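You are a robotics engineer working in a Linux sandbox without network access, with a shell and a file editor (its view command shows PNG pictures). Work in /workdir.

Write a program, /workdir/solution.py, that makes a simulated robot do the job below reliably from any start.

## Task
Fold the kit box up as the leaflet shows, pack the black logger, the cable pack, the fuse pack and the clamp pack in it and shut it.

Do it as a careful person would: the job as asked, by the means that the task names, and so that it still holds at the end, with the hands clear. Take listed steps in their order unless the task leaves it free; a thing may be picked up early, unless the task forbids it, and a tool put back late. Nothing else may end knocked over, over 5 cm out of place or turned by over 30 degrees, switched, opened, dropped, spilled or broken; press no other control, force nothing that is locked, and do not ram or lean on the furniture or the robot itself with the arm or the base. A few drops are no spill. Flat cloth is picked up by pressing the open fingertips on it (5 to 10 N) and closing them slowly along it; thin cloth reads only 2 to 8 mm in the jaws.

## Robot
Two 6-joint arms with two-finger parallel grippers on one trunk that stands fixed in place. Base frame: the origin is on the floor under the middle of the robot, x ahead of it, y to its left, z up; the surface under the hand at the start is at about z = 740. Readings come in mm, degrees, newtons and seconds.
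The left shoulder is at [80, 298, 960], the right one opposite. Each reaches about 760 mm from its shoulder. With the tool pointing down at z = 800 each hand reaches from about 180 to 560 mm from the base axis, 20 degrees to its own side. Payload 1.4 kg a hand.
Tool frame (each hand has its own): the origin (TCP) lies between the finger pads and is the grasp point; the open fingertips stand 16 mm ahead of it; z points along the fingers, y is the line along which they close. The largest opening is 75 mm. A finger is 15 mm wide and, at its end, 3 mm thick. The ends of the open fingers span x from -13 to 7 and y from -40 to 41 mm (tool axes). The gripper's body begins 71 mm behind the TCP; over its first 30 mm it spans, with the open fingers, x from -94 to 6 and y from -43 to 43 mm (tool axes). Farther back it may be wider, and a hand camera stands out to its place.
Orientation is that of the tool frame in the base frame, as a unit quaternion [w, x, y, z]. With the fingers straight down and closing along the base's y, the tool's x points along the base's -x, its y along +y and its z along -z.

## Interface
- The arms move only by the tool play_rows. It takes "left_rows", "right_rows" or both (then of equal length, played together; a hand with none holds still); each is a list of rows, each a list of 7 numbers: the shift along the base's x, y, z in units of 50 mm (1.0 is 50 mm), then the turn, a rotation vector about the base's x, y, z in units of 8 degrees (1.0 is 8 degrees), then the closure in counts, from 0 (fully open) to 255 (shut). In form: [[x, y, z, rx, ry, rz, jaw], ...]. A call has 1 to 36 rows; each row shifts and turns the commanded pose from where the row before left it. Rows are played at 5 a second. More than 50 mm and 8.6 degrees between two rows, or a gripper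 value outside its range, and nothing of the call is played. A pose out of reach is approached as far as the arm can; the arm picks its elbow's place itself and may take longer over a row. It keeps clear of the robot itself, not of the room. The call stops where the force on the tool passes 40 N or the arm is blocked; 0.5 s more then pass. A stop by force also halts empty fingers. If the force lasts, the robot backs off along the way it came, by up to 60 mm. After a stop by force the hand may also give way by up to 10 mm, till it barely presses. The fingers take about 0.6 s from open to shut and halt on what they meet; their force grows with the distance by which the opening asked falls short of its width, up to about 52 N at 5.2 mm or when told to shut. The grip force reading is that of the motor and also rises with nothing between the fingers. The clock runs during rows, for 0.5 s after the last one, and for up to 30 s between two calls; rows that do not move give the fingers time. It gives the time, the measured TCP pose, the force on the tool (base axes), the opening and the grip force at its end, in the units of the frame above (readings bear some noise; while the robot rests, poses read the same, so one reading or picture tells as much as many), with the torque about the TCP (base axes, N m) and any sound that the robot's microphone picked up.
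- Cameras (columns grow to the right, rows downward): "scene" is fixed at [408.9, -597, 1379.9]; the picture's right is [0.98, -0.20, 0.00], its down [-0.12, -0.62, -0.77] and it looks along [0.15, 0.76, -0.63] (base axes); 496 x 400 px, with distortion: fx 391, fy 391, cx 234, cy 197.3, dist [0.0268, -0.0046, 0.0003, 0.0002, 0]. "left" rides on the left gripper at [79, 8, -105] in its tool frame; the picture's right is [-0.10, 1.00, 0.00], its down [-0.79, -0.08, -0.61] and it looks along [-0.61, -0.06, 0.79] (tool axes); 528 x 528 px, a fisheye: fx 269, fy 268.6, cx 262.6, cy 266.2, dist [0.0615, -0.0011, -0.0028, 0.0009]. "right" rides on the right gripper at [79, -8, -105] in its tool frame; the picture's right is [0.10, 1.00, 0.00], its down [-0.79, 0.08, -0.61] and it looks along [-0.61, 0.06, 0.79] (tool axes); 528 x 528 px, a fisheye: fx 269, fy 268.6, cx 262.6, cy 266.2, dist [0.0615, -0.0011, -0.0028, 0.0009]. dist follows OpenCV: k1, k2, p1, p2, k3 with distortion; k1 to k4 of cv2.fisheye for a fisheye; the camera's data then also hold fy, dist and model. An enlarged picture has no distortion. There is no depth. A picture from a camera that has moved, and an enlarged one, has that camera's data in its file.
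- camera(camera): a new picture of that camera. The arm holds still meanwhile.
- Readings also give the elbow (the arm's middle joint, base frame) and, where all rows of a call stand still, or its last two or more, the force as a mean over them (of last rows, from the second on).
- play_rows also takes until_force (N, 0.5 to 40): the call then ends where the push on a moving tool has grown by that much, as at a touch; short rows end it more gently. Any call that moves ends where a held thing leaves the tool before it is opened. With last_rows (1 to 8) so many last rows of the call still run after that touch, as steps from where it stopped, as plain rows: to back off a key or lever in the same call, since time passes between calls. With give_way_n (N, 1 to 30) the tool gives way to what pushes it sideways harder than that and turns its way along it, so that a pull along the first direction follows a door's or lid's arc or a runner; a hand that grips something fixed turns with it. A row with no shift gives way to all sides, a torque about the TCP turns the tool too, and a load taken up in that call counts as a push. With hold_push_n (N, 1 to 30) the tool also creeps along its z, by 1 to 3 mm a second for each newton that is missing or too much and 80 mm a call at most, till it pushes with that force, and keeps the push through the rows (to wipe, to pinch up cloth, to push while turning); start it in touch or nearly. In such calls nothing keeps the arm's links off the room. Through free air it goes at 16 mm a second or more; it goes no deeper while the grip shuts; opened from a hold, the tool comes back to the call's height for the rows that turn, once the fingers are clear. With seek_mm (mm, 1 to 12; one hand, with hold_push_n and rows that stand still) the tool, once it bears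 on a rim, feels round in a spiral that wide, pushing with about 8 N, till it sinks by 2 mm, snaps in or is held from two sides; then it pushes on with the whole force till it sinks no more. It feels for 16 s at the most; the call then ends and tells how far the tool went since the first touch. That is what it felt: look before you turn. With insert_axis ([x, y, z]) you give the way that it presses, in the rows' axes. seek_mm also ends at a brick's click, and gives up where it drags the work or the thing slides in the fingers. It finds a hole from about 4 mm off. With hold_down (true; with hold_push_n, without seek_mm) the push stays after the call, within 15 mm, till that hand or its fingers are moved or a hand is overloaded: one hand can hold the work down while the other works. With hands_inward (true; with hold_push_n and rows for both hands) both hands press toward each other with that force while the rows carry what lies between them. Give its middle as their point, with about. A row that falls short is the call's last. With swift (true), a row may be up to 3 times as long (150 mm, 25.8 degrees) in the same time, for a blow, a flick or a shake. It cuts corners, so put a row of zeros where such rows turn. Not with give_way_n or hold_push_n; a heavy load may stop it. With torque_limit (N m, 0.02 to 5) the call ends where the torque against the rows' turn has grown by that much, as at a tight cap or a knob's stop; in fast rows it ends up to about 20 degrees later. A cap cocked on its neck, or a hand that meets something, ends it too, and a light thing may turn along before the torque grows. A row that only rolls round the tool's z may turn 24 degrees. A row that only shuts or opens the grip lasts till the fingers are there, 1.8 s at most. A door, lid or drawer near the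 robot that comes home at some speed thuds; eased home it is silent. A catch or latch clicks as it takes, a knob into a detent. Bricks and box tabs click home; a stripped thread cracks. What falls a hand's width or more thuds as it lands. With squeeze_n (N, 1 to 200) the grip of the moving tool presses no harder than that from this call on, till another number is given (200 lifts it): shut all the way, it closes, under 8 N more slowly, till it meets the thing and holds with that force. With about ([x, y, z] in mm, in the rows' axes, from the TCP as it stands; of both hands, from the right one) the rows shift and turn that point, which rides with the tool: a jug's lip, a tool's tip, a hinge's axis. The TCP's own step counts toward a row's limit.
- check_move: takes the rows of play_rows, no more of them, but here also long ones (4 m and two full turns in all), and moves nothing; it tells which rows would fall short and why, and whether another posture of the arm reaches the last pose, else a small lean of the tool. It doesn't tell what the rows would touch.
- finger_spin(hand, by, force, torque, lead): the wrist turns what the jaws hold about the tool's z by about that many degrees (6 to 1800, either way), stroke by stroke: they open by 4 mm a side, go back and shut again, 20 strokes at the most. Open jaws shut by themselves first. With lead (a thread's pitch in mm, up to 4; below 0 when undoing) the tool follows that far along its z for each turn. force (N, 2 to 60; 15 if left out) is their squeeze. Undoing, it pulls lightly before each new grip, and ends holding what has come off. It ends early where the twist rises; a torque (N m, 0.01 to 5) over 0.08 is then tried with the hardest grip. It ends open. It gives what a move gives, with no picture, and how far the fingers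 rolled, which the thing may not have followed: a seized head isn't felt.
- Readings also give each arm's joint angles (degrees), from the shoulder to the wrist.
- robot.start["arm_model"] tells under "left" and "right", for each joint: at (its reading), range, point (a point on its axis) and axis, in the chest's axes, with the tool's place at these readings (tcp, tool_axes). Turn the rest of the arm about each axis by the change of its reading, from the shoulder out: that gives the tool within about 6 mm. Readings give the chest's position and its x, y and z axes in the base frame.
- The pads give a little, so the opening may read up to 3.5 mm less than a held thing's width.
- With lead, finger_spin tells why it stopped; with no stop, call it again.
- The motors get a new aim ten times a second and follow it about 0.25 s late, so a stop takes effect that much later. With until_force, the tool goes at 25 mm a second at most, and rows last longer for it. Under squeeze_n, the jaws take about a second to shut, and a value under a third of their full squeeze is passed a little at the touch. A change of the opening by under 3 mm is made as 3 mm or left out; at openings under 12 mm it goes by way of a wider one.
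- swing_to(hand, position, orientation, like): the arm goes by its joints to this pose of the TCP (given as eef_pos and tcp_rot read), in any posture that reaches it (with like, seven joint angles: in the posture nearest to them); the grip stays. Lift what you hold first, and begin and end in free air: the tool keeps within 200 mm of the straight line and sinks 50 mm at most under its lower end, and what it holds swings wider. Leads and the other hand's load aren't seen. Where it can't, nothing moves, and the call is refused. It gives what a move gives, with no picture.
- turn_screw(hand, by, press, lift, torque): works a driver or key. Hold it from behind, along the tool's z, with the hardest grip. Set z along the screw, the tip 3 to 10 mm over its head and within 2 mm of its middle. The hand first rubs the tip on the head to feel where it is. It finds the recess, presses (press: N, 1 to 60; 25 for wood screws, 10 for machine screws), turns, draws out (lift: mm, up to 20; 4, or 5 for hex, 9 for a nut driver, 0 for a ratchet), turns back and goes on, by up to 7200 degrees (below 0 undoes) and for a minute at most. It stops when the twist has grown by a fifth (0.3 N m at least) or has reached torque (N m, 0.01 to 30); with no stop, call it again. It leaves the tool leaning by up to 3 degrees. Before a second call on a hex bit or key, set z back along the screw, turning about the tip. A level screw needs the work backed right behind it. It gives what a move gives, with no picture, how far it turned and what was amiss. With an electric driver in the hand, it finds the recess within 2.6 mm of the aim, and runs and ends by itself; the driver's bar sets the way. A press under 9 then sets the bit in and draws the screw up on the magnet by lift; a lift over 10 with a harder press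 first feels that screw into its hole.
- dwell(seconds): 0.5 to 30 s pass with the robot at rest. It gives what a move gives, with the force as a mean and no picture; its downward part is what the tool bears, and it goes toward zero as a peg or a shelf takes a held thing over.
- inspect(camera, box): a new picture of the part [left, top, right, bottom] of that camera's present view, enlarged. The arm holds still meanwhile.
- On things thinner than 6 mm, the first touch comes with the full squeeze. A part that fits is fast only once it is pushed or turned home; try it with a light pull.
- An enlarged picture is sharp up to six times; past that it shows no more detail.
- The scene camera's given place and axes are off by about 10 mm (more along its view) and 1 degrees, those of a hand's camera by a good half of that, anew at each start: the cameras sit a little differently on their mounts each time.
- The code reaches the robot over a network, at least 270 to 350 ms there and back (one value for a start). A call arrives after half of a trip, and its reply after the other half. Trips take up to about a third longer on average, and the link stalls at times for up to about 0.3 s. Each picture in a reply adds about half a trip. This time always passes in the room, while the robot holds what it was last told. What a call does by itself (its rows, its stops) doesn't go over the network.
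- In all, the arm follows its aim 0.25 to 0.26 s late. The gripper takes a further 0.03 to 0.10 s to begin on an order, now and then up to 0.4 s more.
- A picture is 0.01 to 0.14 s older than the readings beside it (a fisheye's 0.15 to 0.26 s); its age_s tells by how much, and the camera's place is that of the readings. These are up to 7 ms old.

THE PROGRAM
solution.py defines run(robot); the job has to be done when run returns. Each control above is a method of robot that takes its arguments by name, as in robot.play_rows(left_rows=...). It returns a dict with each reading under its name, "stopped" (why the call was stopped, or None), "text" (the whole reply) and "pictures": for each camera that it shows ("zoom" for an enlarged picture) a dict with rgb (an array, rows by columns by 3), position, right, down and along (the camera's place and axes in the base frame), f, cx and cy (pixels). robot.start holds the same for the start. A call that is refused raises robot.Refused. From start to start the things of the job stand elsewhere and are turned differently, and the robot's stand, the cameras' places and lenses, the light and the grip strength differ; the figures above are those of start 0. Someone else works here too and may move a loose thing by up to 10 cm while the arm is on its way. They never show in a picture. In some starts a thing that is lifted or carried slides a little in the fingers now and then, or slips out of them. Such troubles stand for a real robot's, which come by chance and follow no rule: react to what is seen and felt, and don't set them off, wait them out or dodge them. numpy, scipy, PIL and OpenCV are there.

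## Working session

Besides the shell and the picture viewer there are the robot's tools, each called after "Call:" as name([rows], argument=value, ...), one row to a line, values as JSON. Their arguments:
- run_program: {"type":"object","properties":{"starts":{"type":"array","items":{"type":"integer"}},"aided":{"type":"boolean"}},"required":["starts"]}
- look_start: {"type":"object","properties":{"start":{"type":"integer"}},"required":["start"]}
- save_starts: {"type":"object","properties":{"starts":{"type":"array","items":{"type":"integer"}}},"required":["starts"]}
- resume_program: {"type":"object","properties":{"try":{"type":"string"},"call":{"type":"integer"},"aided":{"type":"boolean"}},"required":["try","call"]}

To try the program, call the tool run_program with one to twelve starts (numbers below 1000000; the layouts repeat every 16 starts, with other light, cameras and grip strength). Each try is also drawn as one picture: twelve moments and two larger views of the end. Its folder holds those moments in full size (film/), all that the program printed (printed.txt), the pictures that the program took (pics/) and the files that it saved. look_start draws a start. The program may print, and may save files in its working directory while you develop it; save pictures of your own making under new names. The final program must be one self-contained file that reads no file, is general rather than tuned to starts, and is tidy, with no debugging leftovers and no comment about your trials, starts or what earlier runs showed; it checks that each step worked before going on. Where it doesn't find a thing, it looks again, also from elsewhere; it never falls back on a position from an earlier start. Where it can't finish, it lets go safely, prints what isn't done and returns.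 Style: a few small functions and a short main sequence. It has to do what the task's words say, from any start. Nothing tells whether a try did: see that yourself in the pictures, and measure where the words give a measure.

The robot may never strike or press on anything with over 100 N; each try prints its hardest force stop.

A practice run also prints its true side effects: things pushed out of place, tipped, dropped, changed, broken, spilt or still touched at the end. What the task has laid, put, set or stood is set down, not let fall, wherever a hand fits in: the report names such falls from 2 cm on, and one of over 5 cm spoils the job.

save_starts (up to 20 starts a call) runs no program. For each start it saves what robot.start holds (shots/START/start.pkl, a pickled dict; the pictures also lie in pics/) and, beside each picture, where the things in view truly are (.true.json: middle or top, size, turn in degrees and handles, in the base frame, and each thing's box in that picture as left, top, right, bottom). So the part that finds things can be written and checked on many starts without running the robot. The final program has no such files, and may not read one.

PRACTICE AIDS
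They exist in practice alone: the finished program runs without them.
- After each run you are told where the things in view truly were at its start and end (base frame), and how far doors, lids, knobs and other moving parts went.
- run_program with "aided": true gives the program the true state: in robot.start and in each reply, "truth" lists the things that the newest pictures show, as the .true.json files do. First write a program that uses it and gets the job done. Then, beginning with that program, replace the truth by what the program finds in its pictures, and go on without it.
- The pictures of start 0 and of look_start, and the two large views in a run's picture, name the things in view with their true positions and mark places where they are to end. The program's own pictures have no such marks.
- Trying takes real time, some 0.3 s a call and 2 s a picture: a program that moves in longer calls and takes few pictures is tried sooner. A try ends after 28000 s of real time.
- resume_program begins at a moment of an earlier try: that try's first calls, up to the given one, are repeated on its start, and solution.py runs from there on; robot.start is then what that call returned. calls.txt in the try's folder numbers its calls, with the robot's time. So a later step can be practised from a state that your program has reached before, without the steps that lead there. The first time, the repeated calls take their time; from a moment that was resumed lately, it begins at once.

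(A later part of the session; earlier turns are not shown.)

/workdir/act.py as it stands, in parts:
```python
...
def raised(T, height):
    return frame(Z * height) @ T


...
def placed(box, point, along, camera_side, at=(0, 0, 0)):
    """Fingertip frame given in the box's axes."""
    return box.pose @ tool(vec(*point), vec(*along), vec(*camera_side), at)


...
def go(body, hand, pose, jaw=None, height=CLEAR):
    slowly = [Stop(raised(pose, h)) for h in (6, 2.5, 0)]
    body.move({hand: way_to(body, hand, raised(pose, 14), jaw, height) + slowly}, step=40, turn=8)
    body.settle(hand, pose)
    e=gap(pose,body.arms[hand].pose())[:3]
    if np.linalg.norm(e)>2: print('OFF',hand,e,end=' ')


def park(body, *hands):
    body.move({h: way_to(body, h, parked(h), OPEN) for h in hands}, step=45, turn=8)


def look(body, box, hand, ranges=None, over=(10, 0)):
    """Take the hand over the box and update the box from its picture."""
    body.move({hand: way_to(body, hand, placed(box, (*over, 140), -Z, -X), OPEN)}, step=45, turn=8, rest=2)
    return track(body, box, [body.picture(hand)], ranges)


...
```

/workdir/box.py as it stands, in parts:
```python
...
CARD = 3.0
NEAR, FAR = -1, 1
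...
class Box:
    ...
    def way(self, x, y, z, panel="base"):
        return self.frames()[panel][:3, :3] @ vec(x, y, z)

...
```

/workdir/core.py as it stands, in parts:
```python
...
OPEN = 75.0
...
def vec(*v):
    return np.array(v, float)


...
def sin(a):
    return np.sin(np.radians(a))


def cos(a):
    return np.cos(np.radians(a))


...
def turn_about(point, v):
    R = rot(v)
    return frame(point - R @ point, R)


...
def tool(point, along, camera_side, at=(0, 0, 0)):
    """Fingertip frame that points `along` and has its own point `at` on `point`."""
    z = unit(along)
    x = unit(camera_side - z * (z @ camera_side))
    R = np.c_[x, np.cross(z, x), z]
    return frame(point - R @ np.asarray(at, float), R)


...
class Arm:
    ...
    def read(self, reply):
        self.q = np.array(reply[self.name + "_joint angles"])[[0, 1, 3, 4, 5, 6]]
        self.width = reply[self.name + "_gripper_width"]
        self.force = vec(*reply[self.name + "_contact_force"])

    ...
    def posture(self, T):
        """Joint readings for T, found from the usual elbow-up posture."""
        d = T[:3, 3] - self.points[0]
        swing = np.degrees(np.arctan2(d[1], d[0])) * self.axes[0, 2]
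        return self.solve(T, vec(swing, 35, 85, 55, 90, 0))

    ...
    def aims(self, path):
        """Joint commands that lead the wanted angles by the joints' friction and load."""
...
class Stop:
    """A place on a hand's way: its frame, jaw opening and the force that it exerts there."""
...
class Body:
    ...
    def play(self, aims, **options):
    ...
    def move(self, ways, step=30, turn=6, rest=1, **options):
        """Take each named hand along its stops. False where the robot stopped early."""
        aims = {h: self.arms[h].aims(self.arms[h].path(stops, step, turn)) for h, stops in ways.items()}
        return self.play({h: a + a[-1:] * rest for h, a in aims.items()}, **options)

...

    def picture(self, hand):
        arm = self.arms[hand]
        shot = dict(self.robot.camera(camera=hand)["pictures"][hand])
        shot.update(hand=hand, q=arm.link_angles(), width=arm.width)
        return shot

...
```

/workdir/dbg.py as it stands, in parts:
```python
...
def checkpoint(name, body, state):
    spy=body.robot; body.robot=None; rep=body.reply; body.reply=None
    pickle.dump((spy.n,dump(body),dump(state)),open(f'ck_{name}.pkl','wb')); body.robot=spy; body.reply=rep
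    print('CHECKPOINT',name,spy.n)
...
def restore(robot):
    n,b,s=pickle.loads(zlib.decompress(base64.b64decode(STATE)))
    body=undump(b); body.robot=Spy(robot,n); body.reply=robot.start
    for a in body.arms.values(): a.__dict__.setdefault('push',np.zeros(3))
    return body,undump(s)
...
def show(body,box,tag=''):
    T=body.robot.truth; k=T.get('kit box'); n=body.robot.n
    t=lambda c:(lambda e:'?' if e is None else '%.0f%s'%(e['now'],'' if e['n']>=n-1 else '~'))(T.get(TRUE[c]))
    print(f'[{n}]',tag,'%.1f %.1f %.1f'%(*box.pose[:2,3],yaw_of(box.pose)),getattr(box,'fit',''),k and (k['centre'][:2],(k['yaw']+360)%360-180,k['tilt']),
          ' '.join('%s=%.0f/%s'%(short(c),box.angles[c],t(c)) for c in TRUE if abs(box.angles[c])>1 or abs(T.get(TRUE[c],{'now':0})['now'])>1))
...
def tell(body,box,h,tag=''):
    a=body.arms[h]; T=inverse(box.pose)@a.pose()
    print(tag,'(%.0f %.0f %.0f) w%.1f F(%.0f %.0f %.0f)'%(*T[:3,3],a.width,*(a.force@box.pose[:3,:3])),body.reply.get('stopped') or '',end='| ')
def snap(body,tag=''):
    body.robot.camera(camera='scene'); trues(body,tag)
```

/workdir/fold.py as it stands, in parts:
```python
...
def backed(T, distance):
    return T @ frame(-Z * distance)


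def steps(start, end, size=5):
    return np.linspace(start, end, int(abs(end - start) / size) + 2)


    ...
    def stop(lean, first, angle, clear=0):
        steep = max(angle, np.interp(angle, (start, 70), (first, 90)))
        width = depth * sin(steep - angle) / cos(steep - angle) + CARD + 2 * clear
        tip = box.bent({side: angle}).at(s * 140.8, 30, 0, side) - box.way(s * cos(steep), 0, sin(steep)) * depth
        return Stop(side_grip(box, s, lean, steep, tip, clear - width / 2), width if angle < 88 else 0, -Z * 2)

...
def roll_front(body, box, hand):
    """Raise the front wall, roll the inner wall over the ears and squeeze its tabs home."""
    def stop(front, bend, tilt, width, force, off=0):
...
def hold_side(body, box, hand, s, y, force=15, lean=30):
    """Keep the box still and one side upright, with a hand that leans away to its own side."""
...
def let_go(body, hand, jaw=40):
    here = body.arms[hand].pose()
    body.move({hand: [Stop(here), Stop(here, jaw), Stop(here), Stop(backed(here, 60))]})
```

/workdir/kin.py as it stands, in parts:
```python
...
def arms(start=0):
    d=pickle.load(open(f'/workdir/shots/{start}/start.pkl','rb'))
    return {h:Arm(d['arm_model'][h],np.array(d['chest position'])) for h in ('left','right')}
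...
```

```bash
cd /workdir && cat dbg.py mk.py mont.py e20.py e21.py
```

```text
import pickle, base64, zlib, traceback
np.set_printoptions(precision=1, suppress=True, linewidth=220)
class Spy:
    def __init__(s, robot, n=0):
        s.told=set(); s.robot=robot; s.start=robot.start; s.Refused=robot.Refused; s.n=n; s.truth={}; s.log=[]; s.note(robot.start)
    def note(s,r):
        for t in r.get('truth',[]) or []: s.truth[t['name'].replace('kit box ','')]=dict(t,n=s.n)
    def __getattr__(s,k):
        f=getattr(s.robot,k)
        def g(**kw):
            s.n+=1; r=f(**kw); s.note(r)
            odd=[l[:260] for l in r['text'].split('\n') if l.strip() and not l.startswith(('left_','right_','clock','chest','taken','stops so far','left joints allow','right joints allow')) and l[:22] not in s.told and 'times; it has' not in l]
            s.told|={l[:22] for l in odd if not any(w in l for w in ('short','click','sound','stop','hear'))}
            if odd: print('TEXT',s.n,odd,[k for k in r if 'sound' in k])
            return r
        return g
def checkpoint(name, body, state):
    spy=body.robot; body.robot=None; rep=body.reply; body.reply=None
    pickle.dump((spy.n,dump(body),dump(state)),open(f'ck_{name}.pkl','wb')); body.robot=spy; body.reply=rep
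    print('CHECKPOINT',name,spy.n)
def dump(o):
    if isinstance(o,dict): return {k:dump(v) for k,v in o.items()}
    if type(o).__name__ in ('Body','Arm','Box'): return ('OBJ',type(o).__name__,dump(o.__dict__))
    return o
def undump(o):
    if isinstance(o,dict): return {k:undump(v) for k,v in o.items()}
    if isinstance(o,tuple) and len(o)==3 and isinstance(o[0],str) and o[0]=='OBJ':
        c=globals()[o[1]]; x=c.__new__(c); x.__dict__.update(undump(o[2])); return x
    return o
def restore(robot):
    n,b,s=pickle.loads(zlib.decompress(base64.b64decode(STATE)))
    body=undump(b); body.robot=Spy(robot,n); body.reply=robot.start
    for a in body.arms.values(): a.__dict__.setdefault('push',np.zeros(3))
    return body,undump(s)
def peek(body,P,tag='',half=62):
    """scene zoom + true angles"""
    spy=body.robot
    sc=SCENE; d=np.array(P)-sc['position']; z=d@sc['along']; u=[sc['cx']+sc['f']*(d@sc['right'])/z,sc['cy']+sc['f']*(d@sc['down'])/z]
    h=half*sc['f']/z/0.4; u=[np.clip(u[0],h,495-h),np.clip(u[1],h*.8,399-h*.8)]
    spy.inspect(camera='scene',box=[int(u[0]-h),int(u[1]-h*.8),int(u[0]+h),int(u[1]+h*.8)])
    angs(body,tag)
def angs(body,tag=''):
    T=body.robot.truth; k=T.get('kit box')
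    print(f'[{body.robot.n}]',tag,k and (k['centre'],k['yaw'],k['tilt']),{n:t['now'] for n,t in T.items() if 'now' in t and abs(t['now'])>0.5})
def say(body,h,B,tag='',at=(0,0,0)):
    a=body.arms[h]; T=inverse(B)@a.pose()
    print(tag,h,'tip',apply(T,at),'z',np.round(T[:3,2],2).tolist(),'lag',a.aim-a.q,'F',a.force@B[:3,:3],'w',a.width)

def zoom(body,h,P,half=45):
    a=body.arms[h]; lens=dict(cx=262.6,cy=266.2,f=269,fy=268.6,dist=[0.0615,-0.0011,-0.0028,0.0009])
    u=project(lens,apply(inverse(a.pose()@a.mount),P))
    u=np.clip(u,half,527-half)
    return body.robot.inspect(camera=h,box=[int(u[0]-half),int(u[1]-half),int(u[0]+half),int(u[1]+half)])

def now(body,name):
    t=body.robot.truth.get(name,{'now':np.nan,'n':-1})
    return t['now'] if t['n']==body.robot.n else -1000-t['now']
def true_box(body):
    k=body.robot.truth['kit box']
    return frame((k['centre'][0],k['centre'][1],TABLE),rot(Z*(k['yaw']-180)))

TRUE={'front':'front wall','top':'wall top','inner':'inner wall','back':'back wall','lid':'lid','flap':'lid flap'}
for _s,_n in ((-1,'right'),(1,'left')):
    for _a,_b in (('side','side'),('front ear','front ear'),('back ear','back ear'),('wing','lid wing')): TRUE[_a,_s]=_n+' '+_b
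def short(c): return c if isinstance(c,str) else ''.join(w[0] for w in c[0].split())+'-+'[c[1]>0]
def show(body,box,tag=''):
    T=body.robot.truth; k=T.get('kit box'); n=body.robot.n
    t=lambda c:(lambda e:'?' if e is None else '%.0f%s'%(e['now'],'' if e['n']>=n-1 else '~'))(T.get(TRUE[c]))
    print(f'[{n}]',tag,'%.1f %.1f %.1f'%(*box.pose[:2,3],yaw_of(box.pose)),getattr(box,'fit',''),k and (k['centre'][:2],(k['yaw']+360)%360-180,k['tilt']),
          ' '.join('%s=%.0f/%s'%(short(c),box.angles[c],t(c)) for c in TRUE if abs(box.angles[c])>1 or abs(T.get(TRUE[c],{'now':0})['now'])>1))
def trues(body,tag=''):
    T=body.robot.truth; k=T.get('kit box'); n=body.robot.n
    print(f'[{n}]',tag,k and (k['centre'],(k['yaw']+360)%360-180,k['tilt']),' '.join('%s=%.0f%s'%(short(c),T[TRUE[c]]['now'],'' if T[TRUE[c]]['n']>=n-1 else '~') for c in TRUE if abs(T.get(TRUE[c],{'now':0})['now'])>1))
_picture=Body.picture
def _saving(self,hand):
    shot=_picture(self,hand)
    if isinstance(self.robot,Spy): pickle.dump((shot,self.eye(shot),dict(self.robot.truth)),open('shot_%03d.pkl'%self.robot.n,'wb'))
    return shot
Body.picture=_saving
def tell(body,box,h,tag=''):
    a=body.arms[h]; T=inverse(box.pose)@a.pose()
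    print(tag,'(%.0f %.0f %.0f) w%.1f F(%.0f %.0f %.0f)'%(*T[:3,3],a.width,*(a.force@box.pose[:3,:3])),body.reply.get('stopped') or '',end='| ')
def snap(body,tag=''):
    body.robot.camera(camera='scene'); trues(body,tag)
import sys,base64,zlib,pickle,re,os
parts=os.environ.get('PARTS','core.py box.py cal.py act.py fold.py dbg.py').split()
s=''.join(open(p).read() for p in parts)+open(sys.argv[1]).read()
st=int(sys.argv[2]); sc=pickle.load(open(f'shots/{st%16}/start.pkl','rb'))['pictures']['scene']
s+='\nSCENE={'+','.join(f'"{k}":np.array({sc[k].tolist() if hasattr(sc[k],"tolist") else sc[k]})' for k in ('position','right','down','along','f','cx','cy'))+'}\n'
if len(sys.argv)>3:
    raw=open(sys.argv[3],'rb').read(); s+='STATE="'+base64.b64encode(zlib.compress(raw)).decode()+'"\n'
    print('resume',os.path.dirname(sys.argv[3]),'call',pickle.loads(raw)[0])
else: s+='STATE=None\n'
open('solution.py','w').write(s)
import sys
from PIL import Image
def mont(files,out,cols=3,scale=1.0):
    ims=[Image.open(f).convert('RGB') if isinstance(f,str) else Image.fromarray(f) for f in files]
    w=max(i.size[0] for i in ims);h=max(i.size[1] for i in ims)
    rows=(len(ims)+cols-1)//cols
    W=Image.new('RGB',(w*cols,h*rows))
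    for i,m in enumerate(ims): W.paste(m,((i%cols)*w,(i//cols)*h))
    if scale!=1: W=W.resize((int(W.size[0]*scale),int(W.size[1]*scale)),Image.LANCZOS)
    W.save(out)
if __name__=='__main__':
    mont(sys.argv[3:],'/workdir/v/a.png',int(sys.argv[1]),float(sys.argv[2]))
def run(robot):
    body,box=restore(robot); L,R=body.arms['left'],body.arms['right']
    look(body,box,'left'); show(body,box)
    for s in (FAR,NEAR):
        if pinch(body,box,'left',111*s,77,58)<45: return
        box.angles['front ear',s]=28
        look(body,box,'left')
        twist_side(body,box,'left',s)
        box.angles['side',s]=24
        look(body,box,'left'); show(body,box)
        lever_side(body,box,'left',s)
        box.angles['side',s]=40
        look(body,box,'left',{('side',s):(20,60)}); show(body,box)
        for i in range(3):
            crease_side(body,box,'left',s)
            box.angles.update({('side',s):75,('front ear',s):12})
            look(body,box,'left',{('side',s):(20,90)}); show(body,box)
            if box.angles['side',s]>68: break
    hold(body,box,'left',0,110,10)
    for s in (FAR,NEAR):
        turn_ear(body,box,'right',('back ear',s)); box.angles['back ear',s]=76
    park(body,'right'); lift_off(body,'left')
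    look(body,box,'left'); show(body,box); park(body,'left')
    hold(body,box,'right',0,-110,10)
    for s in (FAR,NEAR):
        turn_ear(body,box,'left',('front ear',s)); box.angles['front ear',s]=76
    park(body,'left'); lift_off(body,'right'); park(body,'right')
    look(body,box,'left'); show(body,box)
    checkpoint('ears',body,box)
    if pinch(body,box,'left',-9,121,56,leans=(10,),P=25,SQ=18)<35: return
    box.angles.update(top=10,inner=13)
    look(body,box,'left'); show(body,box); park(body,'left')
    checkpoint('lifted',body,box)
    hold_side(body,box,'right',NEAR,-10); tell(body,box,'right','hold')
    roll_front(body,box,'left')
    tell(body,box,'right','hold')
    park(body,'left'); let_go(body,'right'); park(body,'right')
    box.angles.update(front=90,top=90,inner=90)
    for s in (1,-1): box.angles.update({('side',s):90,('front ear',s):90})
    look(body,box,'left'); show(body,box)
    checkpoint('front',body,box)
def run(robot):
    body,box=restore(robot); L,R=body.arms['left'],body.arms['right']
    rng=np.random.default_rng(1); log=[]
    for i in range(20):
        s=(1,-1)[i%2]
        T=placed(box,(rng.uniform(-110,110),rng.uniform(-20,150),30),(rng.uniform(-.2,.3),rng.uniform(-.6,0),-1),(-X,Y)[i//2%2])
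        n=body.robot.n; go(body,'left',T,40)
        e=gap(T,L.pose()); print('%d %.1f %.1f'%(body.robot.n-n-1,np.linalg.norm(e[:3]),np.linalg.norm(e[3:])),end='|')
    print(L.slip,L.bias)
```

```bash
cd /workdir && ls runs/041_start13 runs/041_start13/pics | head -70; tail -c 2500 runs/041_start13/printed.txt; ls v start0/pics
```

```text
runs/041_start13:
calls.txt
ck_ears.pkl
film
film.png
pics
printed.txt
shot_071.pkl
shot_081.pkl
shot_092.pkl
shot_098.pkl
shot_104.pkl
shot_111.pkl
shot_118.pkl
shot_126.pkl
shot_136.pkl
shot_159.pkl
shot_183.pkl
solution.py

runs/041_start13/pics:
099_left.json
099_left.png
112_left.json
112_left.png
125_left.json
125_left.png
129_scene.json
129_scene.png
132_left.json
132_left.png
140_left.json
140_left.png
148_left.json
148_left.png
156_left.json
156_left.png
162_scene.json
162_scene.png
165_left.json
165_left.png
177_left.json
177_left.png
203_left.json
203_left.png
230_left.json
230_left.png
 (114 109 6) w42.8 F(3 1 1) | top (102 106 27) w42.7 F(-1 2 8) | [92]  388.5 97.8 -1.4 (180, 237) ([393.0, 93.0], -2.0, 0) s-=0/1 s+=25/26 fe+=29/28
lever 10 145 (99 23 25) w39.3 F(-3 -1 13) | [95]  ([391.0, 93.0, 741.0], -2.0, 0) s+=84 fe+=28
[98]  390.3 98.7 -2.1 (178, 225) ([395.0, 93.0], -3.0, 0) s+=43/43 fe+=29/28
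sq25 80 (84 28 22) w2.2 F(5 0 -1) | top (70 22 17) w2.2 F(-1 1 5) | [104]  392.3 95.8 -1.2 (165, 218) ([396.0, 91.0], -2.0, 0) inner=0/1 be-=0/1 s+=74/74 fe+=11/10 be+=0/-1
dn (-107 116 2) w64.7 F(-1 -2 20) | top (-107 98 32) w54.2 F(-3 3 12) | sq (-118 109 7) w42.8 F(-1 2 4) | top (-89 106 26) w42.8 F(-1 1 6) | [118]  385.0 94.6 -2.6 (154, 182) ([388.0, 90.0], -3.0, 0) inner=0/1 s-=24/24 fe-=28/27 s+=74/73 fe+=11/10
lever 25 145 (-101 28 28) w36.1 F(-6 4 20) | [123]  ([388.0, 90.0, 741.0], -3.0, 0) inner=1 s-=84 fe-=27 s+=73 fe+=10
[126]  392.6 94.8 -4.5 (171, 211) ([396.0, 91.0], -5.0, 0) s-=43/41 fe-=27/27 s+=73/72 fe+=12/10
OFF left [ 3.2 -2.1  1.6] sq25 80 (-89 24 26) w3.4 F(-3 0 2) | top (-67 22 18) w3.2 F(-3 -1 4) | [136]  394.8 99.7 -5.6 (176, 206) ([398.0, 94.0], -6.0, 0) inner=0/1 s-=73/72 fe-=13/12 s+=72/72 fe+=12/10
LAG right [-0.   0.  -2.6  0.2 -0.   0.3] [ 33.   78.2  23.3  77.4  88.2 -13.2] LAG right [-0.   0.3  1.7 -1.1 -0.  -0. ] [ 33.   78.   21.2  78.7  88.2 -13.3] LAG right [-0.  -2.4  3.6 -0.1 -0.  -0.2] [ 33.   81.   19.   78.5  88.2 -13. ] OFF right [-8.7 -5.  -9.7] top (56 -69 26) w2.4 F(4 2 0) | LAG right [ 0.   1.6 -0.  -0.   2.9  0. ] [ 47.3  29.  114.4  35.2  91.5 111.4] LAG right [-0.4  1.1 -0.  -0.   4.1  0. ] [ 47.9  29.9 114.3  35.3  91.  111.4] LAG right [-0.   0.4 -0.  -0.   3.   0.8] [ 47.8  29.5 114.2  35.4  91.7 111.6] LAG right [-0.3  1.  -1.1 -0.   2.4  0.4] [ 47.   28.8 113.7  35.5  92.8 111.8] OFF right [ 2.5 -1.2  5.6] top (-82 -54 30) w2.1 F(-4 -1 1) | [159]  386.4 95.0 -9.3 (167, 194) ([391.0, 89.0], -10.0, 0) inner=0/1 s-=73/72 fe-=12/12 be-=77/77 s+=71/70 fe+=11/10 be+=71/70
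top (70 68 33) w2.4 F(4 2 2) | OFF left [ 0.9 -1.7  1.5] top (-76 57 32) w2.1 F(2 -3 -1) | [183]  386.0 96.9 -7.8 (190, 219) ([390.0, 93.0], -8.0, 0) inner=0/1 s-=74/72 fe-=76/76 be-=78/77 s+=74/74 fe+=72/70 be+=71/70
CHECKPOINT ears 183
dn (-8 159 -0) w64.5 F(1 -2 25) | TEXT 190 ['stopped in row 25 (left hand): the held thing left the tool; the commanded pose is now the measured one'] []
top (-6 145 17) w17.6 F(1 -1 -1) stopped in row 25 (left hand): the held thing left the tool; the commanded pose is now the measured one| start0/pics:
000_left.json
000_left.png
000_right.json
000_right.png
000_scene.json
000_scene.png

v:
a.png
all0.png
all1.png
leaf.png
rect.png
s0.png
```

View /workdir/start0/pics/000_scene.png

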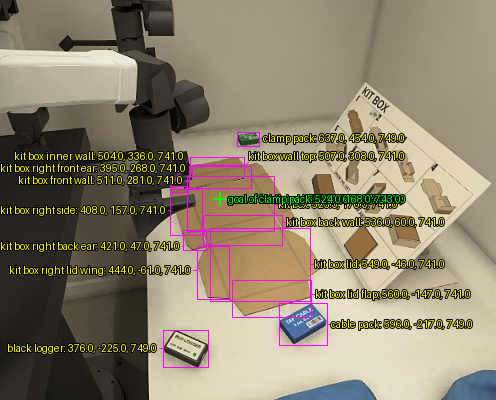

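```bash
cd /workdir && python3 - <<'E'
import json,glob,pickle
f=glob.glob('shots/13/pics/*scene.true.json')[0]
t=json.load(open(f))
t=t if isinstance(t,list) else t.get('things',t)
for x in t:
    if any(k in x['name'] for k in ('inner','lid','pack','logger')) or x['name']=='kit box': print(x)
s=pickle.load(open('shots/13/start.pkl','rb')); print([k for k in s])
E
```

```text
{'name': 'kit box', 'centre': [443.0, 120.0, 741.0], 'size': [183.0, 173.0, 3.0], 'yaw': -173.0, 'tilt': 0, 'foot_top_z': [740.0, 743.0], 'box': [170, 167, 256, 225]}
{'name': 'black logger', 'centre': [343.0, -296.0, 749.0], 'size': [70.0, 40.0, 18.0], 'yaw': 59.0, 'tilt': 0, 'foot_top_z': [740.0, 758.0], 'box': [184, 326, 218, 370]}
{'name': 'cable pack', 'centre': [537.0, -328.0, 749.0], 'size': [75.0, 45.0, 18.0], 'yaw': 2.0, 'tilt': 0, 'foot_top_z': [740.0, 758.0], 'box': [284, 322, 331, 358]}
{'name': 'fuse pack', 'centre': [352.0, 429.0, 748.0], 'size': [50.0, 35.0, 17.0], 'yaw': 20.0, 'tilt': 0, 'foot_top_z': [740.0, 757.0]}
{'name': 'clamp pack', 'centre': [482.0, 400.0, 749.0], 'size': [60.0, 40.0, 18.0], 'yaw': -171.0, 'tilt': 0, 'foot_top_z': [740.0, 758.0], 'box': [195, 124, 217, 140]}
{'name': 'kit box right lid wing', 'centre': [364.0, -111.0, 741.0], 'handles': [[351.0, -124.0, 741.0]], 'moves': 'turns', 'axis': [-0.12, 0.99, 0.0], 'pivot': [382.0, -106.0, 741.0], 'now': 0.0, 'shut_open': [90.0, 0.0], 'box': [183, 241, 215, 292]}
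{'name': 'kit box inner wall', 'centre': [423.0, 286.0, 741.0], 'handles': [[422.0, 302.0, 741.0]], 'moves': 'turns', 'axis': [0.99, 0.12, 0.0], 'pivot': [426.0, 262.0, 741.0], 'now': -0.0, 'shut_open': [90.0, 0.0], 'box': [173, 147, 225, 168]}
{'name': 'kit box lid', 'centre': [468.0, -96.0, 741.0], 'moves': 'turns', 'axis': [-0.99, -0.12, 0.0], 'pivot': [459.0, -14.0, 741.0], 'now': 0.0, 'shut_open': [90.0, 0.0], 'box': [194, 220, 291, 295]}
{'name': 'kit box lid flap', 'centre': [480.0, -196.0, 741.0], 'handles': [[482.0, -209.0, 741.0]], 'moves': 'turns', 'axis': [-0.99, -0.12, 0.0], 'pivot': [478.0, -176.0, 741.0], 'now': 0.0, 'shut_open': [90.0, 0.0], 'box': [218, 270, 293, 309]}
['stopped', 'text', 'clock', 'left_eef_pos', 'left_tcp_rot', 'left_contact_force', 'left_ft_torque', 'left_gripper_width', 'left_grip_force', 'left_joint angles', 'left_elbow', 'right_eef_pos', 'right_tcp_rot', 'right_contact_force', 'right_ft_torque', 'right_gripper_width', 'right_grip_force', 'right_joint angles', 'right_elbow', 'chest position', 'chest axes', 'pictures', 'arm_model']
```

View /workdir/v/leaf.png

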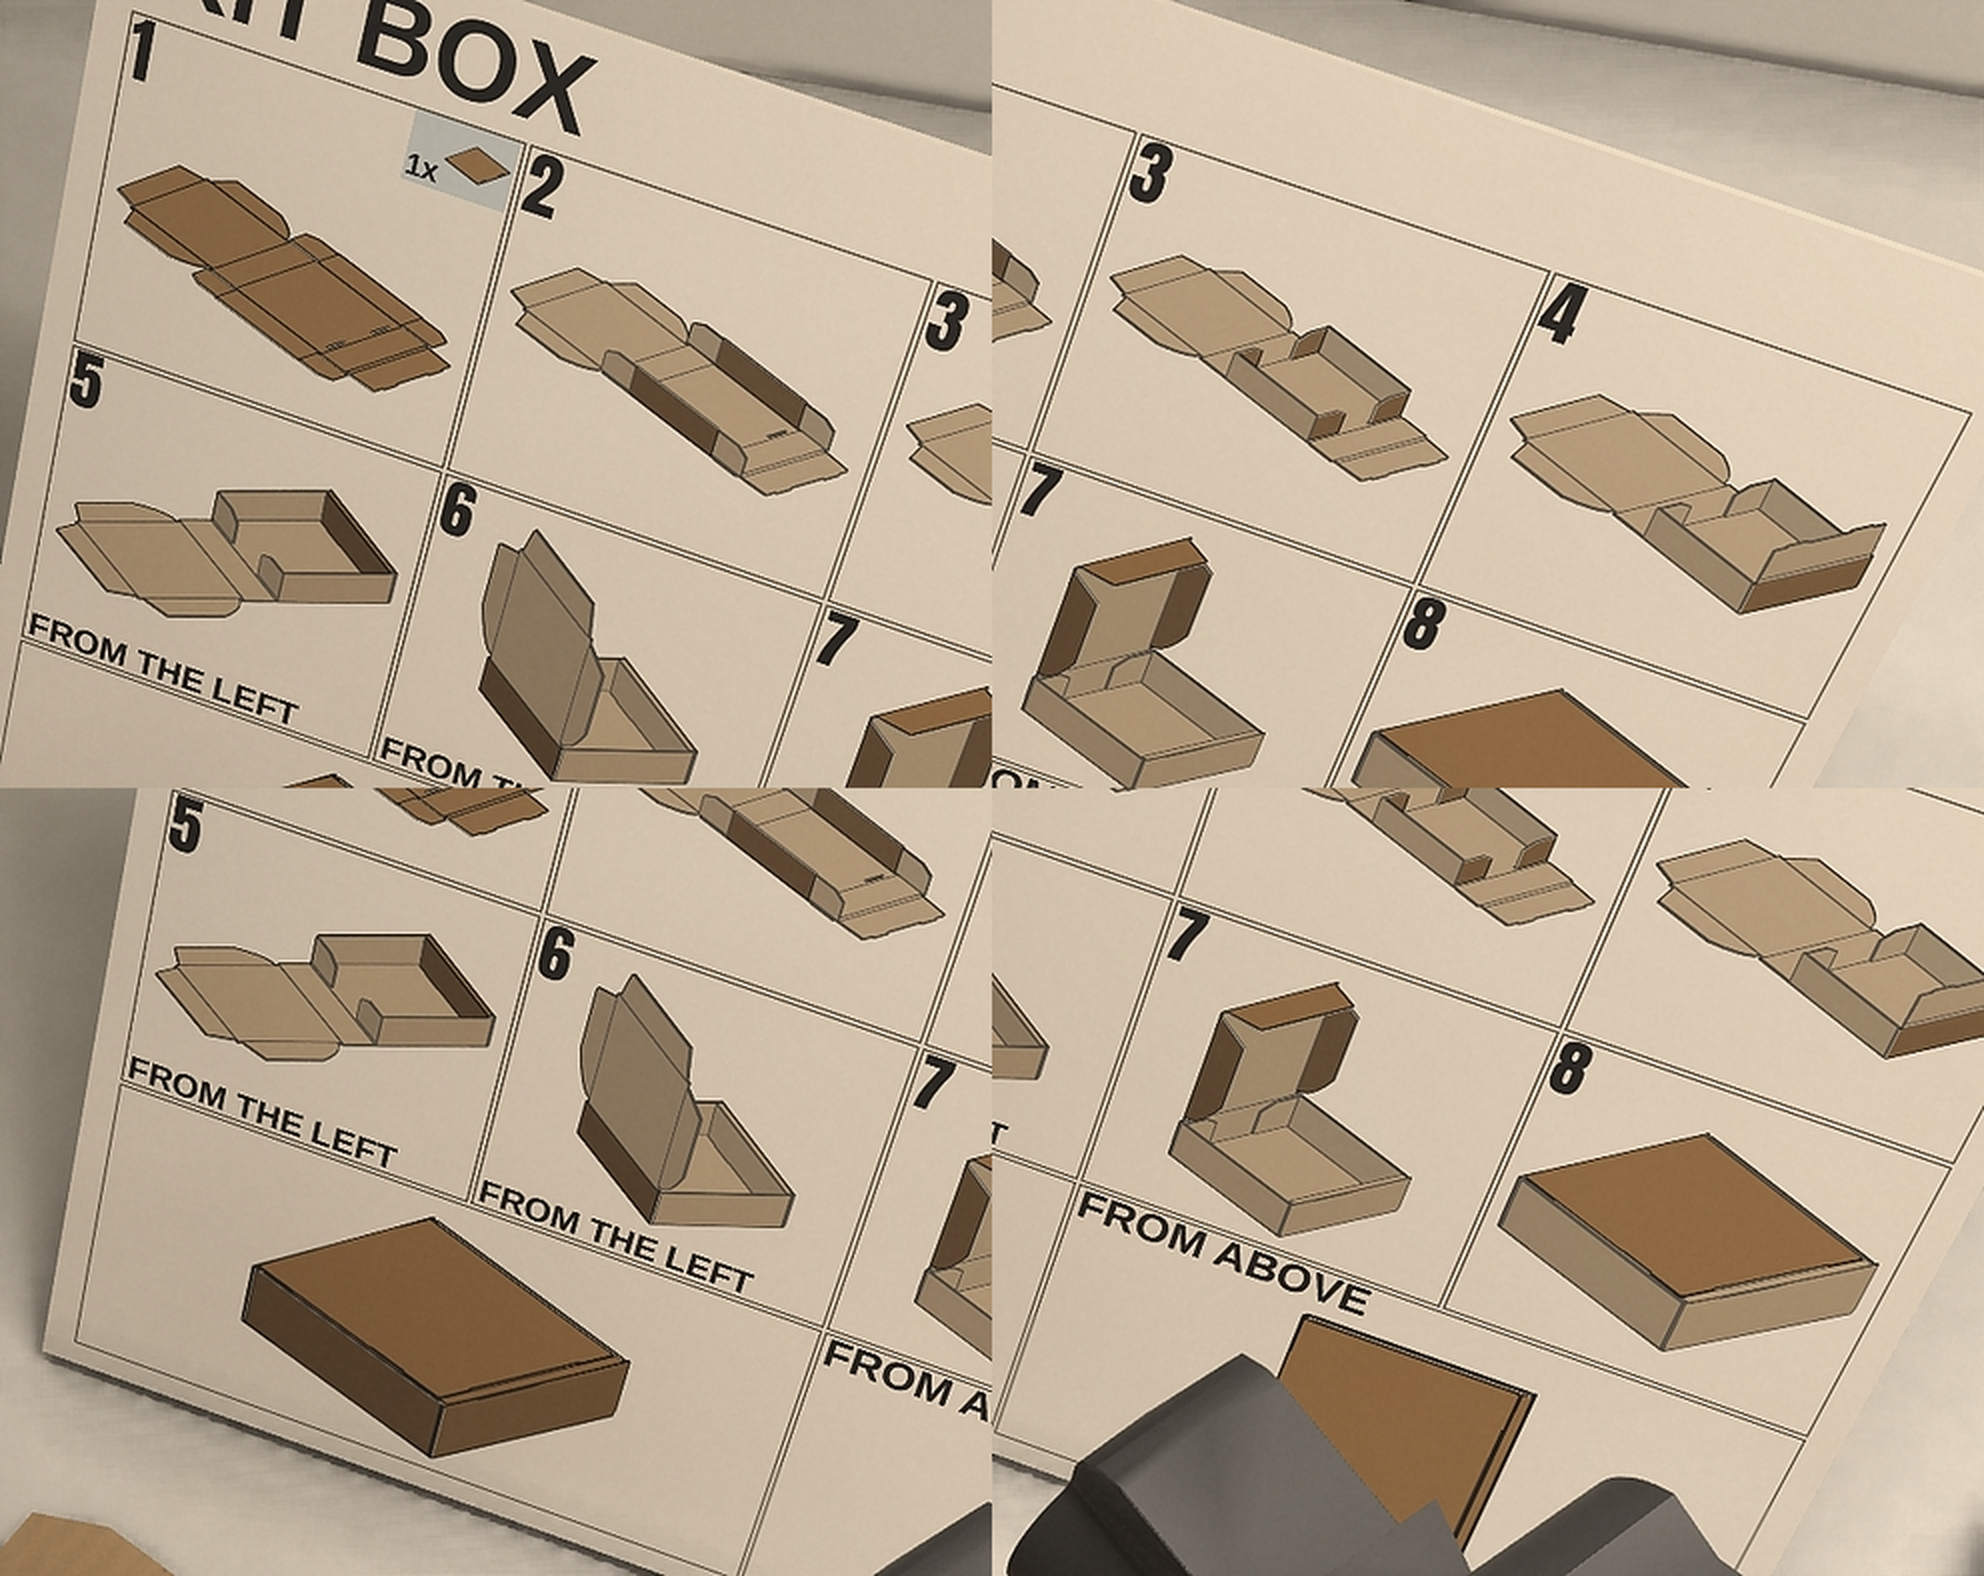

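```bash
cd /workdir && python3 - <<'E'
s=open('core.py').read()
s=s.replace('''    def picture(self, hand):
        arm = self.arms[hand]
''','''    def resync(self, hand):
        """Make the robot's command equal to the pose that it reads, so that it is known again after a stop."""
        arm, reply = self.arms[hand], self.reply
        aim = arm.q
        self.reply = self.robot.swing_to(hand=hand, position=reply[hand + "_eef_pos"],
                                         orientation=reply[hand + "_tcp_rot"], like=reply[hand + "_joint angles"])
        arm.read(self.reply)
        arm.aim = aim

    def picture(self, hand):
        arm = self.arms[hand]
''')
open('core.py','w').write(s)
E
cat > e22.py <<'E'
def lagtest(body,box):
    L=body.arms['left']
    T=placed(box,(0,60,130),-Z,-X); q=L.posture(T)[0]; out=[]
    for s in (1,-1):
        body.play({'left':L.aims([(q+s*k*np.ones(6),L.jaw,0*Z) for k in (-3,-3,-2,-1,0,.5,1,1.2,1.2)])}); out.append(L.aim-L.q)
    print('mid %s half %s'%(np.round((out[0]+out[1])/2,2).tolist(),np.round((out[0]-out[1])/2,2).tolist()))
def run(robot):
    body,box=restore(robot); L,R=body.arms['left'],body.arms['right']
    lagtest(body,box); body.resync('left'); lagtest(body,box); body.resync('left'); lagtest(body,box)
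    foot=vec(-9,121,CARD-1); P=25; H=6
    def pose(angle,width=66): return box.pose @ turn_about(foot, X * angle) @ tool(foot, vec(sin(10), 0, -cos(10)), -X, (5, -width / 2, 0))
    go(body,'left',raised(pose(-4,OPEN),10),OPEN)
    stops = [Stop(pose(-4, w), w, -Z * 3) for w in (OPEN, OPEN, 70, 65, 65)]
    body.move({'left': stops + [Stop(pose(-4), push=-Z * P * k) for k in (0.5, 0.8, 1)]}, step=4); tell(body,box,'left','dn')
    F=-Z*P-box.way(0,H,0)
    body.move({'left':[Stop(pose(-4),0,F)]*3},squeeze_n=18); tell(body,box,'left','sq')
    for a,b in ((-3,6),(6,16),(16,26),(26,36),(36,46)):
        body.move({'left':[Stop(pose(t),push=F) for t in steps(a,b,2)]}); tell(body,box,'left',str(b)); snap(body)
    body.move({'left': [Stop(pose(46, 70), 70)] * 2 + [Stop(backed(pose(46, 70), 40))]})
    box.angles.update(inner=20)
    look(body,box,'left',{'inner':(0,40)}); show(body,box); park(body,'left')
    checkpoint('lifted',body,box)
E
python3 mk.py e22.py 13 runs/041_start13/ck_ears.pkl
```

```text
resume runs/041_start13 call 183
```

Call:
resume_program(try="041_start13", call=183, aided=true)

```text
start 13: the program ran to its end; ended at 543 s after 25 calls; force stops 0; side effects: none; picture: runs/042_start13/film.png
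truly, at the start (base frame, mm): kit box middle [443.0, 120.0, 741.0], turned -173.0 degrees; black logger middle [343.0, -296.0, 749.0], turned 59.0 degrees; kit box inside top [443.0, 119.0, 743.0], turned -173.0 degrees; cable pack middle [537.0, -328.0, 749.0], turned 2.0 degrees; fuse pack middle [352.0, 429.0, 748.0], turned 20.0 degrees; clamp pack middle [482.0, 400.0, 749.0], turned -171.0 degrees; kit box right front ear middle [315.0, 218.0, 741.0], turned to -0.0 degrees (shut 90.0, open 0.0); kit box right side middle [328.0, 107.0, 741.0], turned to 0.0 degrees (shut 90.0, open 0.0); kit box right back ear middle [341.0, -3.0, 741.0], turned to 0.0 degrees (shut 90.0, open 0.0); kit box right lid wing middle [364.0, -111.0, 741.0], turned to 0.0 degrees (shut 90.0, open 0.0); kit box front wall middle [430.0, 231.0, 741.0], turned to -0.0 degrees (shut 90.0, open 0.0); kit box wall top middle [427.0, 258.0, 741.0], turned to -0.0 degrees (shut 90.0, open 0.0); kit box inner wall middle [423.0, 286.0, 741.0], turned to -0.0 degrees (shut 90.0, open 0.0); kit box back wall middle [456.0, 10.0, 741.0], turned to -0.0 degrees (shut 90.0, open 0.0); kit box lid middle [468.0, -96.0, 741.0], turned to 0.0 degrees (shut 90.0, open 0.0); kit box lid flap middle [480.0, -196.0, 741.0], turned to 0.0 degrees (shut 90.0, open 0.0)
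truly, at the end (base frame, mm): kit box middle [388.0, 61.0, 741.0], turned 173.0 degrees; black logger middle [342.0, -317.0, 749.0], turned 60.0 degrees; kit box inside top [387.0, 59.0, 743.0], turned 173.0 degrees; cable pack middle [537.0, -328.0, 749.0], turned 2.0 degrees; fuse pack middle [352.0, 429.0, 748.0], turned 20.0 degrees; clamp pack middle [482.0, 400.0, 749.0], turned -171.0 degrees; kit box right front ear middle [328.0, 160.0, 773.0], turned to 75.5 degrees (shut 90.0, open 0.0); kit box lid flap middle [347.0, -255.0, 742.0], turned to 0.2 degrees (shut 90.0, open 0.0); kit box inner wall middle [409.0, 224.0, 752.0], turned to 21.1 degrees (shut 90.0, open 0.0); kit box wall top middle [406.0, 199.0, 742.0], turned to 1.0 degrees (shut 90.0, open 0.0); kit box right lid wing middle [254.0, -144.0, 742.0], turned to 0.4 degrees (shut 90.0, open 0.0); kit box lid middle [360.0, -155.0, 742.0], turned to -0.1 degrees (shut 90.0, open 0.0); kit box front wall middle [402.0, 171.0, 742.0], turned to 0.7 degrees (shut 90.0, open 0.0); kit box right side middle [289.0, 73.0, 765.0], turned to 72.2 degrees (shut 90.0, open 0.0); kit box left front ear middle [471.0, 144.0, 773.0], turned to 69.9 degrees (shut 90.0, open 0.0); kit box left lid wing middle [464.0, -172.0, 742.0], turned to 0.5 degrees (shut 90.0, open 0.0)
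truly, parts that move: kit box right front ear turns from 90 (shut) to 0 (open) degrees: -0 at the start, -0.1 to 142.5 on the way, 75.5 at the end; kit box right side turns from 90 (shut) to 0 (open) degrees: 0 at the start, 0 to 134.6 on the way, 72.2 at the end; kit box right back ear turns from 90 (shut) to 0 (open) degrees: 0 at the start, -3 to 143.9 on the way, 76.6 at the end; kit box right lid wing turns from 90 (shut) to 0 (open) degrees: 0 at the start, 0 to 0.4 on the way, 0.4 at the end; kit box front wall turns from 90 (shut) to 0 (open) degrees: -0 at the start, -0.3 to 0.7 on the way, 0.7 at the end; kit box wall top turns from 90 (shut) to 0 (open) degrees: -0 at the start, -0 to 12.1 on the way, 1 at the end; kit box inner wall turns from 90 (shut) to 0 (open) degrees: -0 at the start, -0 to 49 on the way, 21.1 at the end; kit box back wall turns from 90 (shut) to 0 (open) degrees: -0 at the start, -0.4 to 0.4 on the way, 0.1 at the end
mid [0.18, -0.25, 0.29, -0.19, 0.04, 0.1] half [0.43, 1.34, 0.64, 0.67, 0.98, 0.64]
mid [0.13, -0.35, -0.06, -0.09, 0.04, 0.2] half [0.38, 1.24, 0.89, 0.57, 0.98, 0.54]
mid [-0.07, -0.3, -0.01, -0.14, -0.11, -0.25] half [0.48, 1.19, 0.94, 0.62, 1.03, 0.79]
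dn (-10 160 -1) w64.5 F(1 -3 27) | sq (-10 158 -1) w60.8 F(-0 6 27) | 6 (-7 158 5) w60.2 F(-1 8 26) | [196]  ([390.0, 93.0, 742.0], -8.0, 0) top=6 inner=6 s-=72 fe-=76 be-=77 s+=74 fe+=70 be+=70
16 (-7 156 11) w56.6 F(-0 6 24) | [198]  ([390.0, 93.0, 742.0], -8.0, 0) top=12 inner=12 s-=72 fe-=76 be-=77 s+=74 fe+=70 be+=70
26 (-7 157 15) w48.9 F(-1 6 22) | [200]  ([390.0, 92.0, 741.0], -8.0, 0) top=10 inner=25 s-=72 fe-=76 be-=77 s+=74 fe+=70 be+=70
36 (-7 156 19) w43.1 F(-0 7 19) | [202]  ([390.0, 92.0, 742.0], -8.0, 0) top=6 inner=39 s-=72 fe-=76 be-=77 s+=74 fe+=70 be+=70
46 (-8 153 21) w42.7 F(-0 8 19) | [204]  ([390.0, 92.0, 741.0], -8.0, 0) top=5 inner=49 s-=72 fe-=76 be-=77 s+=74 fe+=70 be+=70
[207]  384.1 66.2 -6.6 (155, 198) ([388.0, 61.0], -7.0, 0) inner=25/21 s-=73/72 fe-=76/76 be-=79/77 s+=74/74 fe+=72/70 be+=71/70
CHECKPOINT lifted 208
```

```bash
cd /workdir && cat > e23.py <<'E'
def run(robot):
    body,box=restore(robot); L,R=body.arms['left'],body.arms['right']
    hold_side(body,box,'right',NEAR,-10); tell(body,box,'right','hold')
    roll_front(body,box,'left')
    tell(body,box,'right','hold')
    park(body,'left'); let_go(body,'right'); park(body,'right')
    box.angles.update(front=90,top=90,inner=90)
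    for s in (1,-1): box.angles.update({('side',s):90,('front ear',s):90})
    look(body,box,'left'); show(body,box)
    checkpoint('front',body,box)
E
python3 mk.py e23.py 13 runs/042_start13/ck_lifted.pkl
```

```text
resume runs/042_start13 call 208
```

Call:
resume_program(try="042_start13", call=208, aided=true)

```text
start 13: the program ran to its end; ended at 590 s after 22 calls; force stops 0; side effects: none; picture: runs/043_start13/film.png
truly, at the start (base frame, mm): kit box middle [443.0, 120.0, 741.0], turned -173.0 degrees; black logger middle [343.0, -296.0, 749.0], turned 59.0 degrees; kit box inside top [443.0, 119.0, 743.0], turned -173.0 degrees; cable pack middle [537.0, -328.0, 749.0], turned 2.0 degrees; fuse pack middle [352.0, 429.0, 748.0], turned 20.0 degrees; clamp pack middle [482.0, 400.0, 749.0], turned -171.0 degrees; kit box right front ear middle [315.0, 218.0, 741.0], turned to -0.0 degrees (shut 90.0, open 0.0); kit box right side middle [328.0, 107.0, 741.0], turned to 0.0 degrees (shut 90.0, open 0.0); kit box right back ear middle [341.0, -3.0, 741.0], turned to 0.0 degrees (shut 90.0, open 0.0); kit box right lid wing middle [364.0, -111.0, 741.0], turned to 0.0 degrees (shut 90.0, open 0.0); kit box front wall middle [430.0, 231.0, 741.0], turned to -0.0 degrees (shut 90.0, open 0.0); kit box wall top middle [427.0, 258.0, 741.0], turned to -0.0 degrees (shut 90.0, open 0.0); kit box inner wall middle [423.0, 286.0, 741.0], turned to -0.0 degrees (shut 90.0, open 0.0); kit box back wall middle [456.0, 10.0, 741.0], turned to -0.0 degrees (shut 90.0, open 0.0); kit box lid middle [468.0, -96.0, 741.0], turned to 0.0 degrees (shut 90.0, open 0.0); kit box lid flap middle [480.0, -196.0, 741.0], turned to 0.0 degrees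 (shut 90.0, open 0.0)
truly, at the end (base frame, mm): kit box middle [390.0, 54.0, 741.0], turned 171.0 degrees; black logger middle [341.0, -323.0, 749.0], turned 62.0 degrees; kit box inside top [390.0, 52.0, 743.0], turned 171.0 degrees; cable pack middle [537.0, -328.0, 749.0], turned 2.0 degrees; fuse pack middle [352.0, 429.0, 748.0], turned 20.0 degrees; clamp pack middle [482.0, 400.0, 749.0], turned -171.0 degrees; kit box inner wall middle [409.0, 171.0, 808.0], turned to 45.5 degrees (shut 90.0, open 0.0); kit box left side middle [487.0, 38.0, 765.0], turned to 73.5 degrees (shut 90.0, open 0.0); kit box wall top middle [409.0, 172.0, 782.0], turned to 2.8 degrees (shut 90.0, open 0.0); kit box left front ear middle [475.0, 132.0, 773.0], turned to 74.1 degrees (shut 90.0, open 0.0); kit box right side middle [293.0, 69.0, 765.0], turned to 72.4 degrees (shut 90.0, open 0.0); kit box front wall middle [407.0, 155.0, 760.0], turned to 50.2 degrees (shut 90.0, open 0.0); kit box left back ear middle [448.0, -50.0, 772.0], turned to 70.0 degrees (shut 90.0, open 0.0); kit box right front ear middle [334.0, 154.0, 773.0], turned to 75.7 degrees (shut 90.0, open 0.0); kit box right back ear middle [303.0, -23.0, 773.0], turned to 76.6 degrees (shut 90.0, open 0.0); kit box back wall middle [372.0, -56.0, 742.0], turned to 0.0 degrees (shut 90.0, open 0.0)
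truly, parts that move: kit box right front ear turns from 90 (shut) to 0 (open) degrees: -0 at the start, -0 to 96 on the way, 75.7 at the end; kit box right side turns from 90 (shut) to 0 (open) degrees: 0 at the start, 0 to 89.9 on the way, 72.4 at the end; kit box right back ear turns from 90 (shut) to 0 (open) degrees: 0 at the start, 0 to 76.7 on the way, 76.6 at the end; kit box right lid wing turns from 90 (shut) to 0 (open) degrees: 0 at the start, 0 to 0.4 on the way, 0.4 at the end; kit box front wall turns from 90 (shut) to 0 (open) degrees: -0 at the start, -0.3 to 90.8 on the way, 50.2 at the end; kit box wall top turns from 90 (shut) to 0 (open) degrees: -0 at the start, -1.5 to 14 on the way, 2.8 at the end; kit box inner wall turns from 90 (shut) to 0 (open) degrees: -0 at the start, -0 to 84 on the way, 45.5 at the end; kit box back wall turns from 90 (shut) to 0 (open) degrees: -0 at the start, -0 to 0.1 on the way, 0 at the end
hold (-94 -19 11) w2.9 F(1 3 8) | OFF left [ 2.3 -0.3  1.8] at (2 196 7) w0.0 F(4 1 -2) | up (-1 62 84) w0.0 F(-4 2 3) | [217]  ([387.0, 54.0, 741.0], -9.0, 0) front=80 top=12 inner=47 s-=88 fe-=89 be-=77 s+=68 fe+=85 be+=70
over (-1 67 64) w53.5 F(1 -1 17) | [219]  ([387.0, 54.0, 741.0], -9.0, 0) front=91 top=14 inner=65 s-=88 fe-=96 be-=77 s+=74 fe+=105 be+=70
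down (0 66 58) w35.7 F(1 -9 20) | [221]  ([387.0, 54.0, 741.0], -9.0, 0) front=89 top=11 inner=78 s-=88 fe-=90 be-=77 s+=77 fe+=104 be+=70
sq (0 69 55) w22.7 F(0 -1 22) | [223]  ([387.0, 54.0, 741.0], -9.0, 0) front=91 top=11 inner=84 s-=88 fe-=90 be-=77 s+=80 fe+=107 be+=70
[225]  ([387.0, 54.0, 741.0], -9.0, 0) front=75 top=4 inner=53 s-=88 fe-=88 be-=77 s+=75 fe+=85 be+=70
hold (-92 -22 8) w2.9 F(-0 1 13) | [230]  385.6 56.5 -8.1 (95, 194) ([390.0, 54.0], -9.0, 0) front=90/50 top=90/3 inner=90/46 s-=75/72 fe-=90/76 be-=79/77 s+=90/74 fe+=90/74 be+=71/70
CHECKPOINT front 230
```

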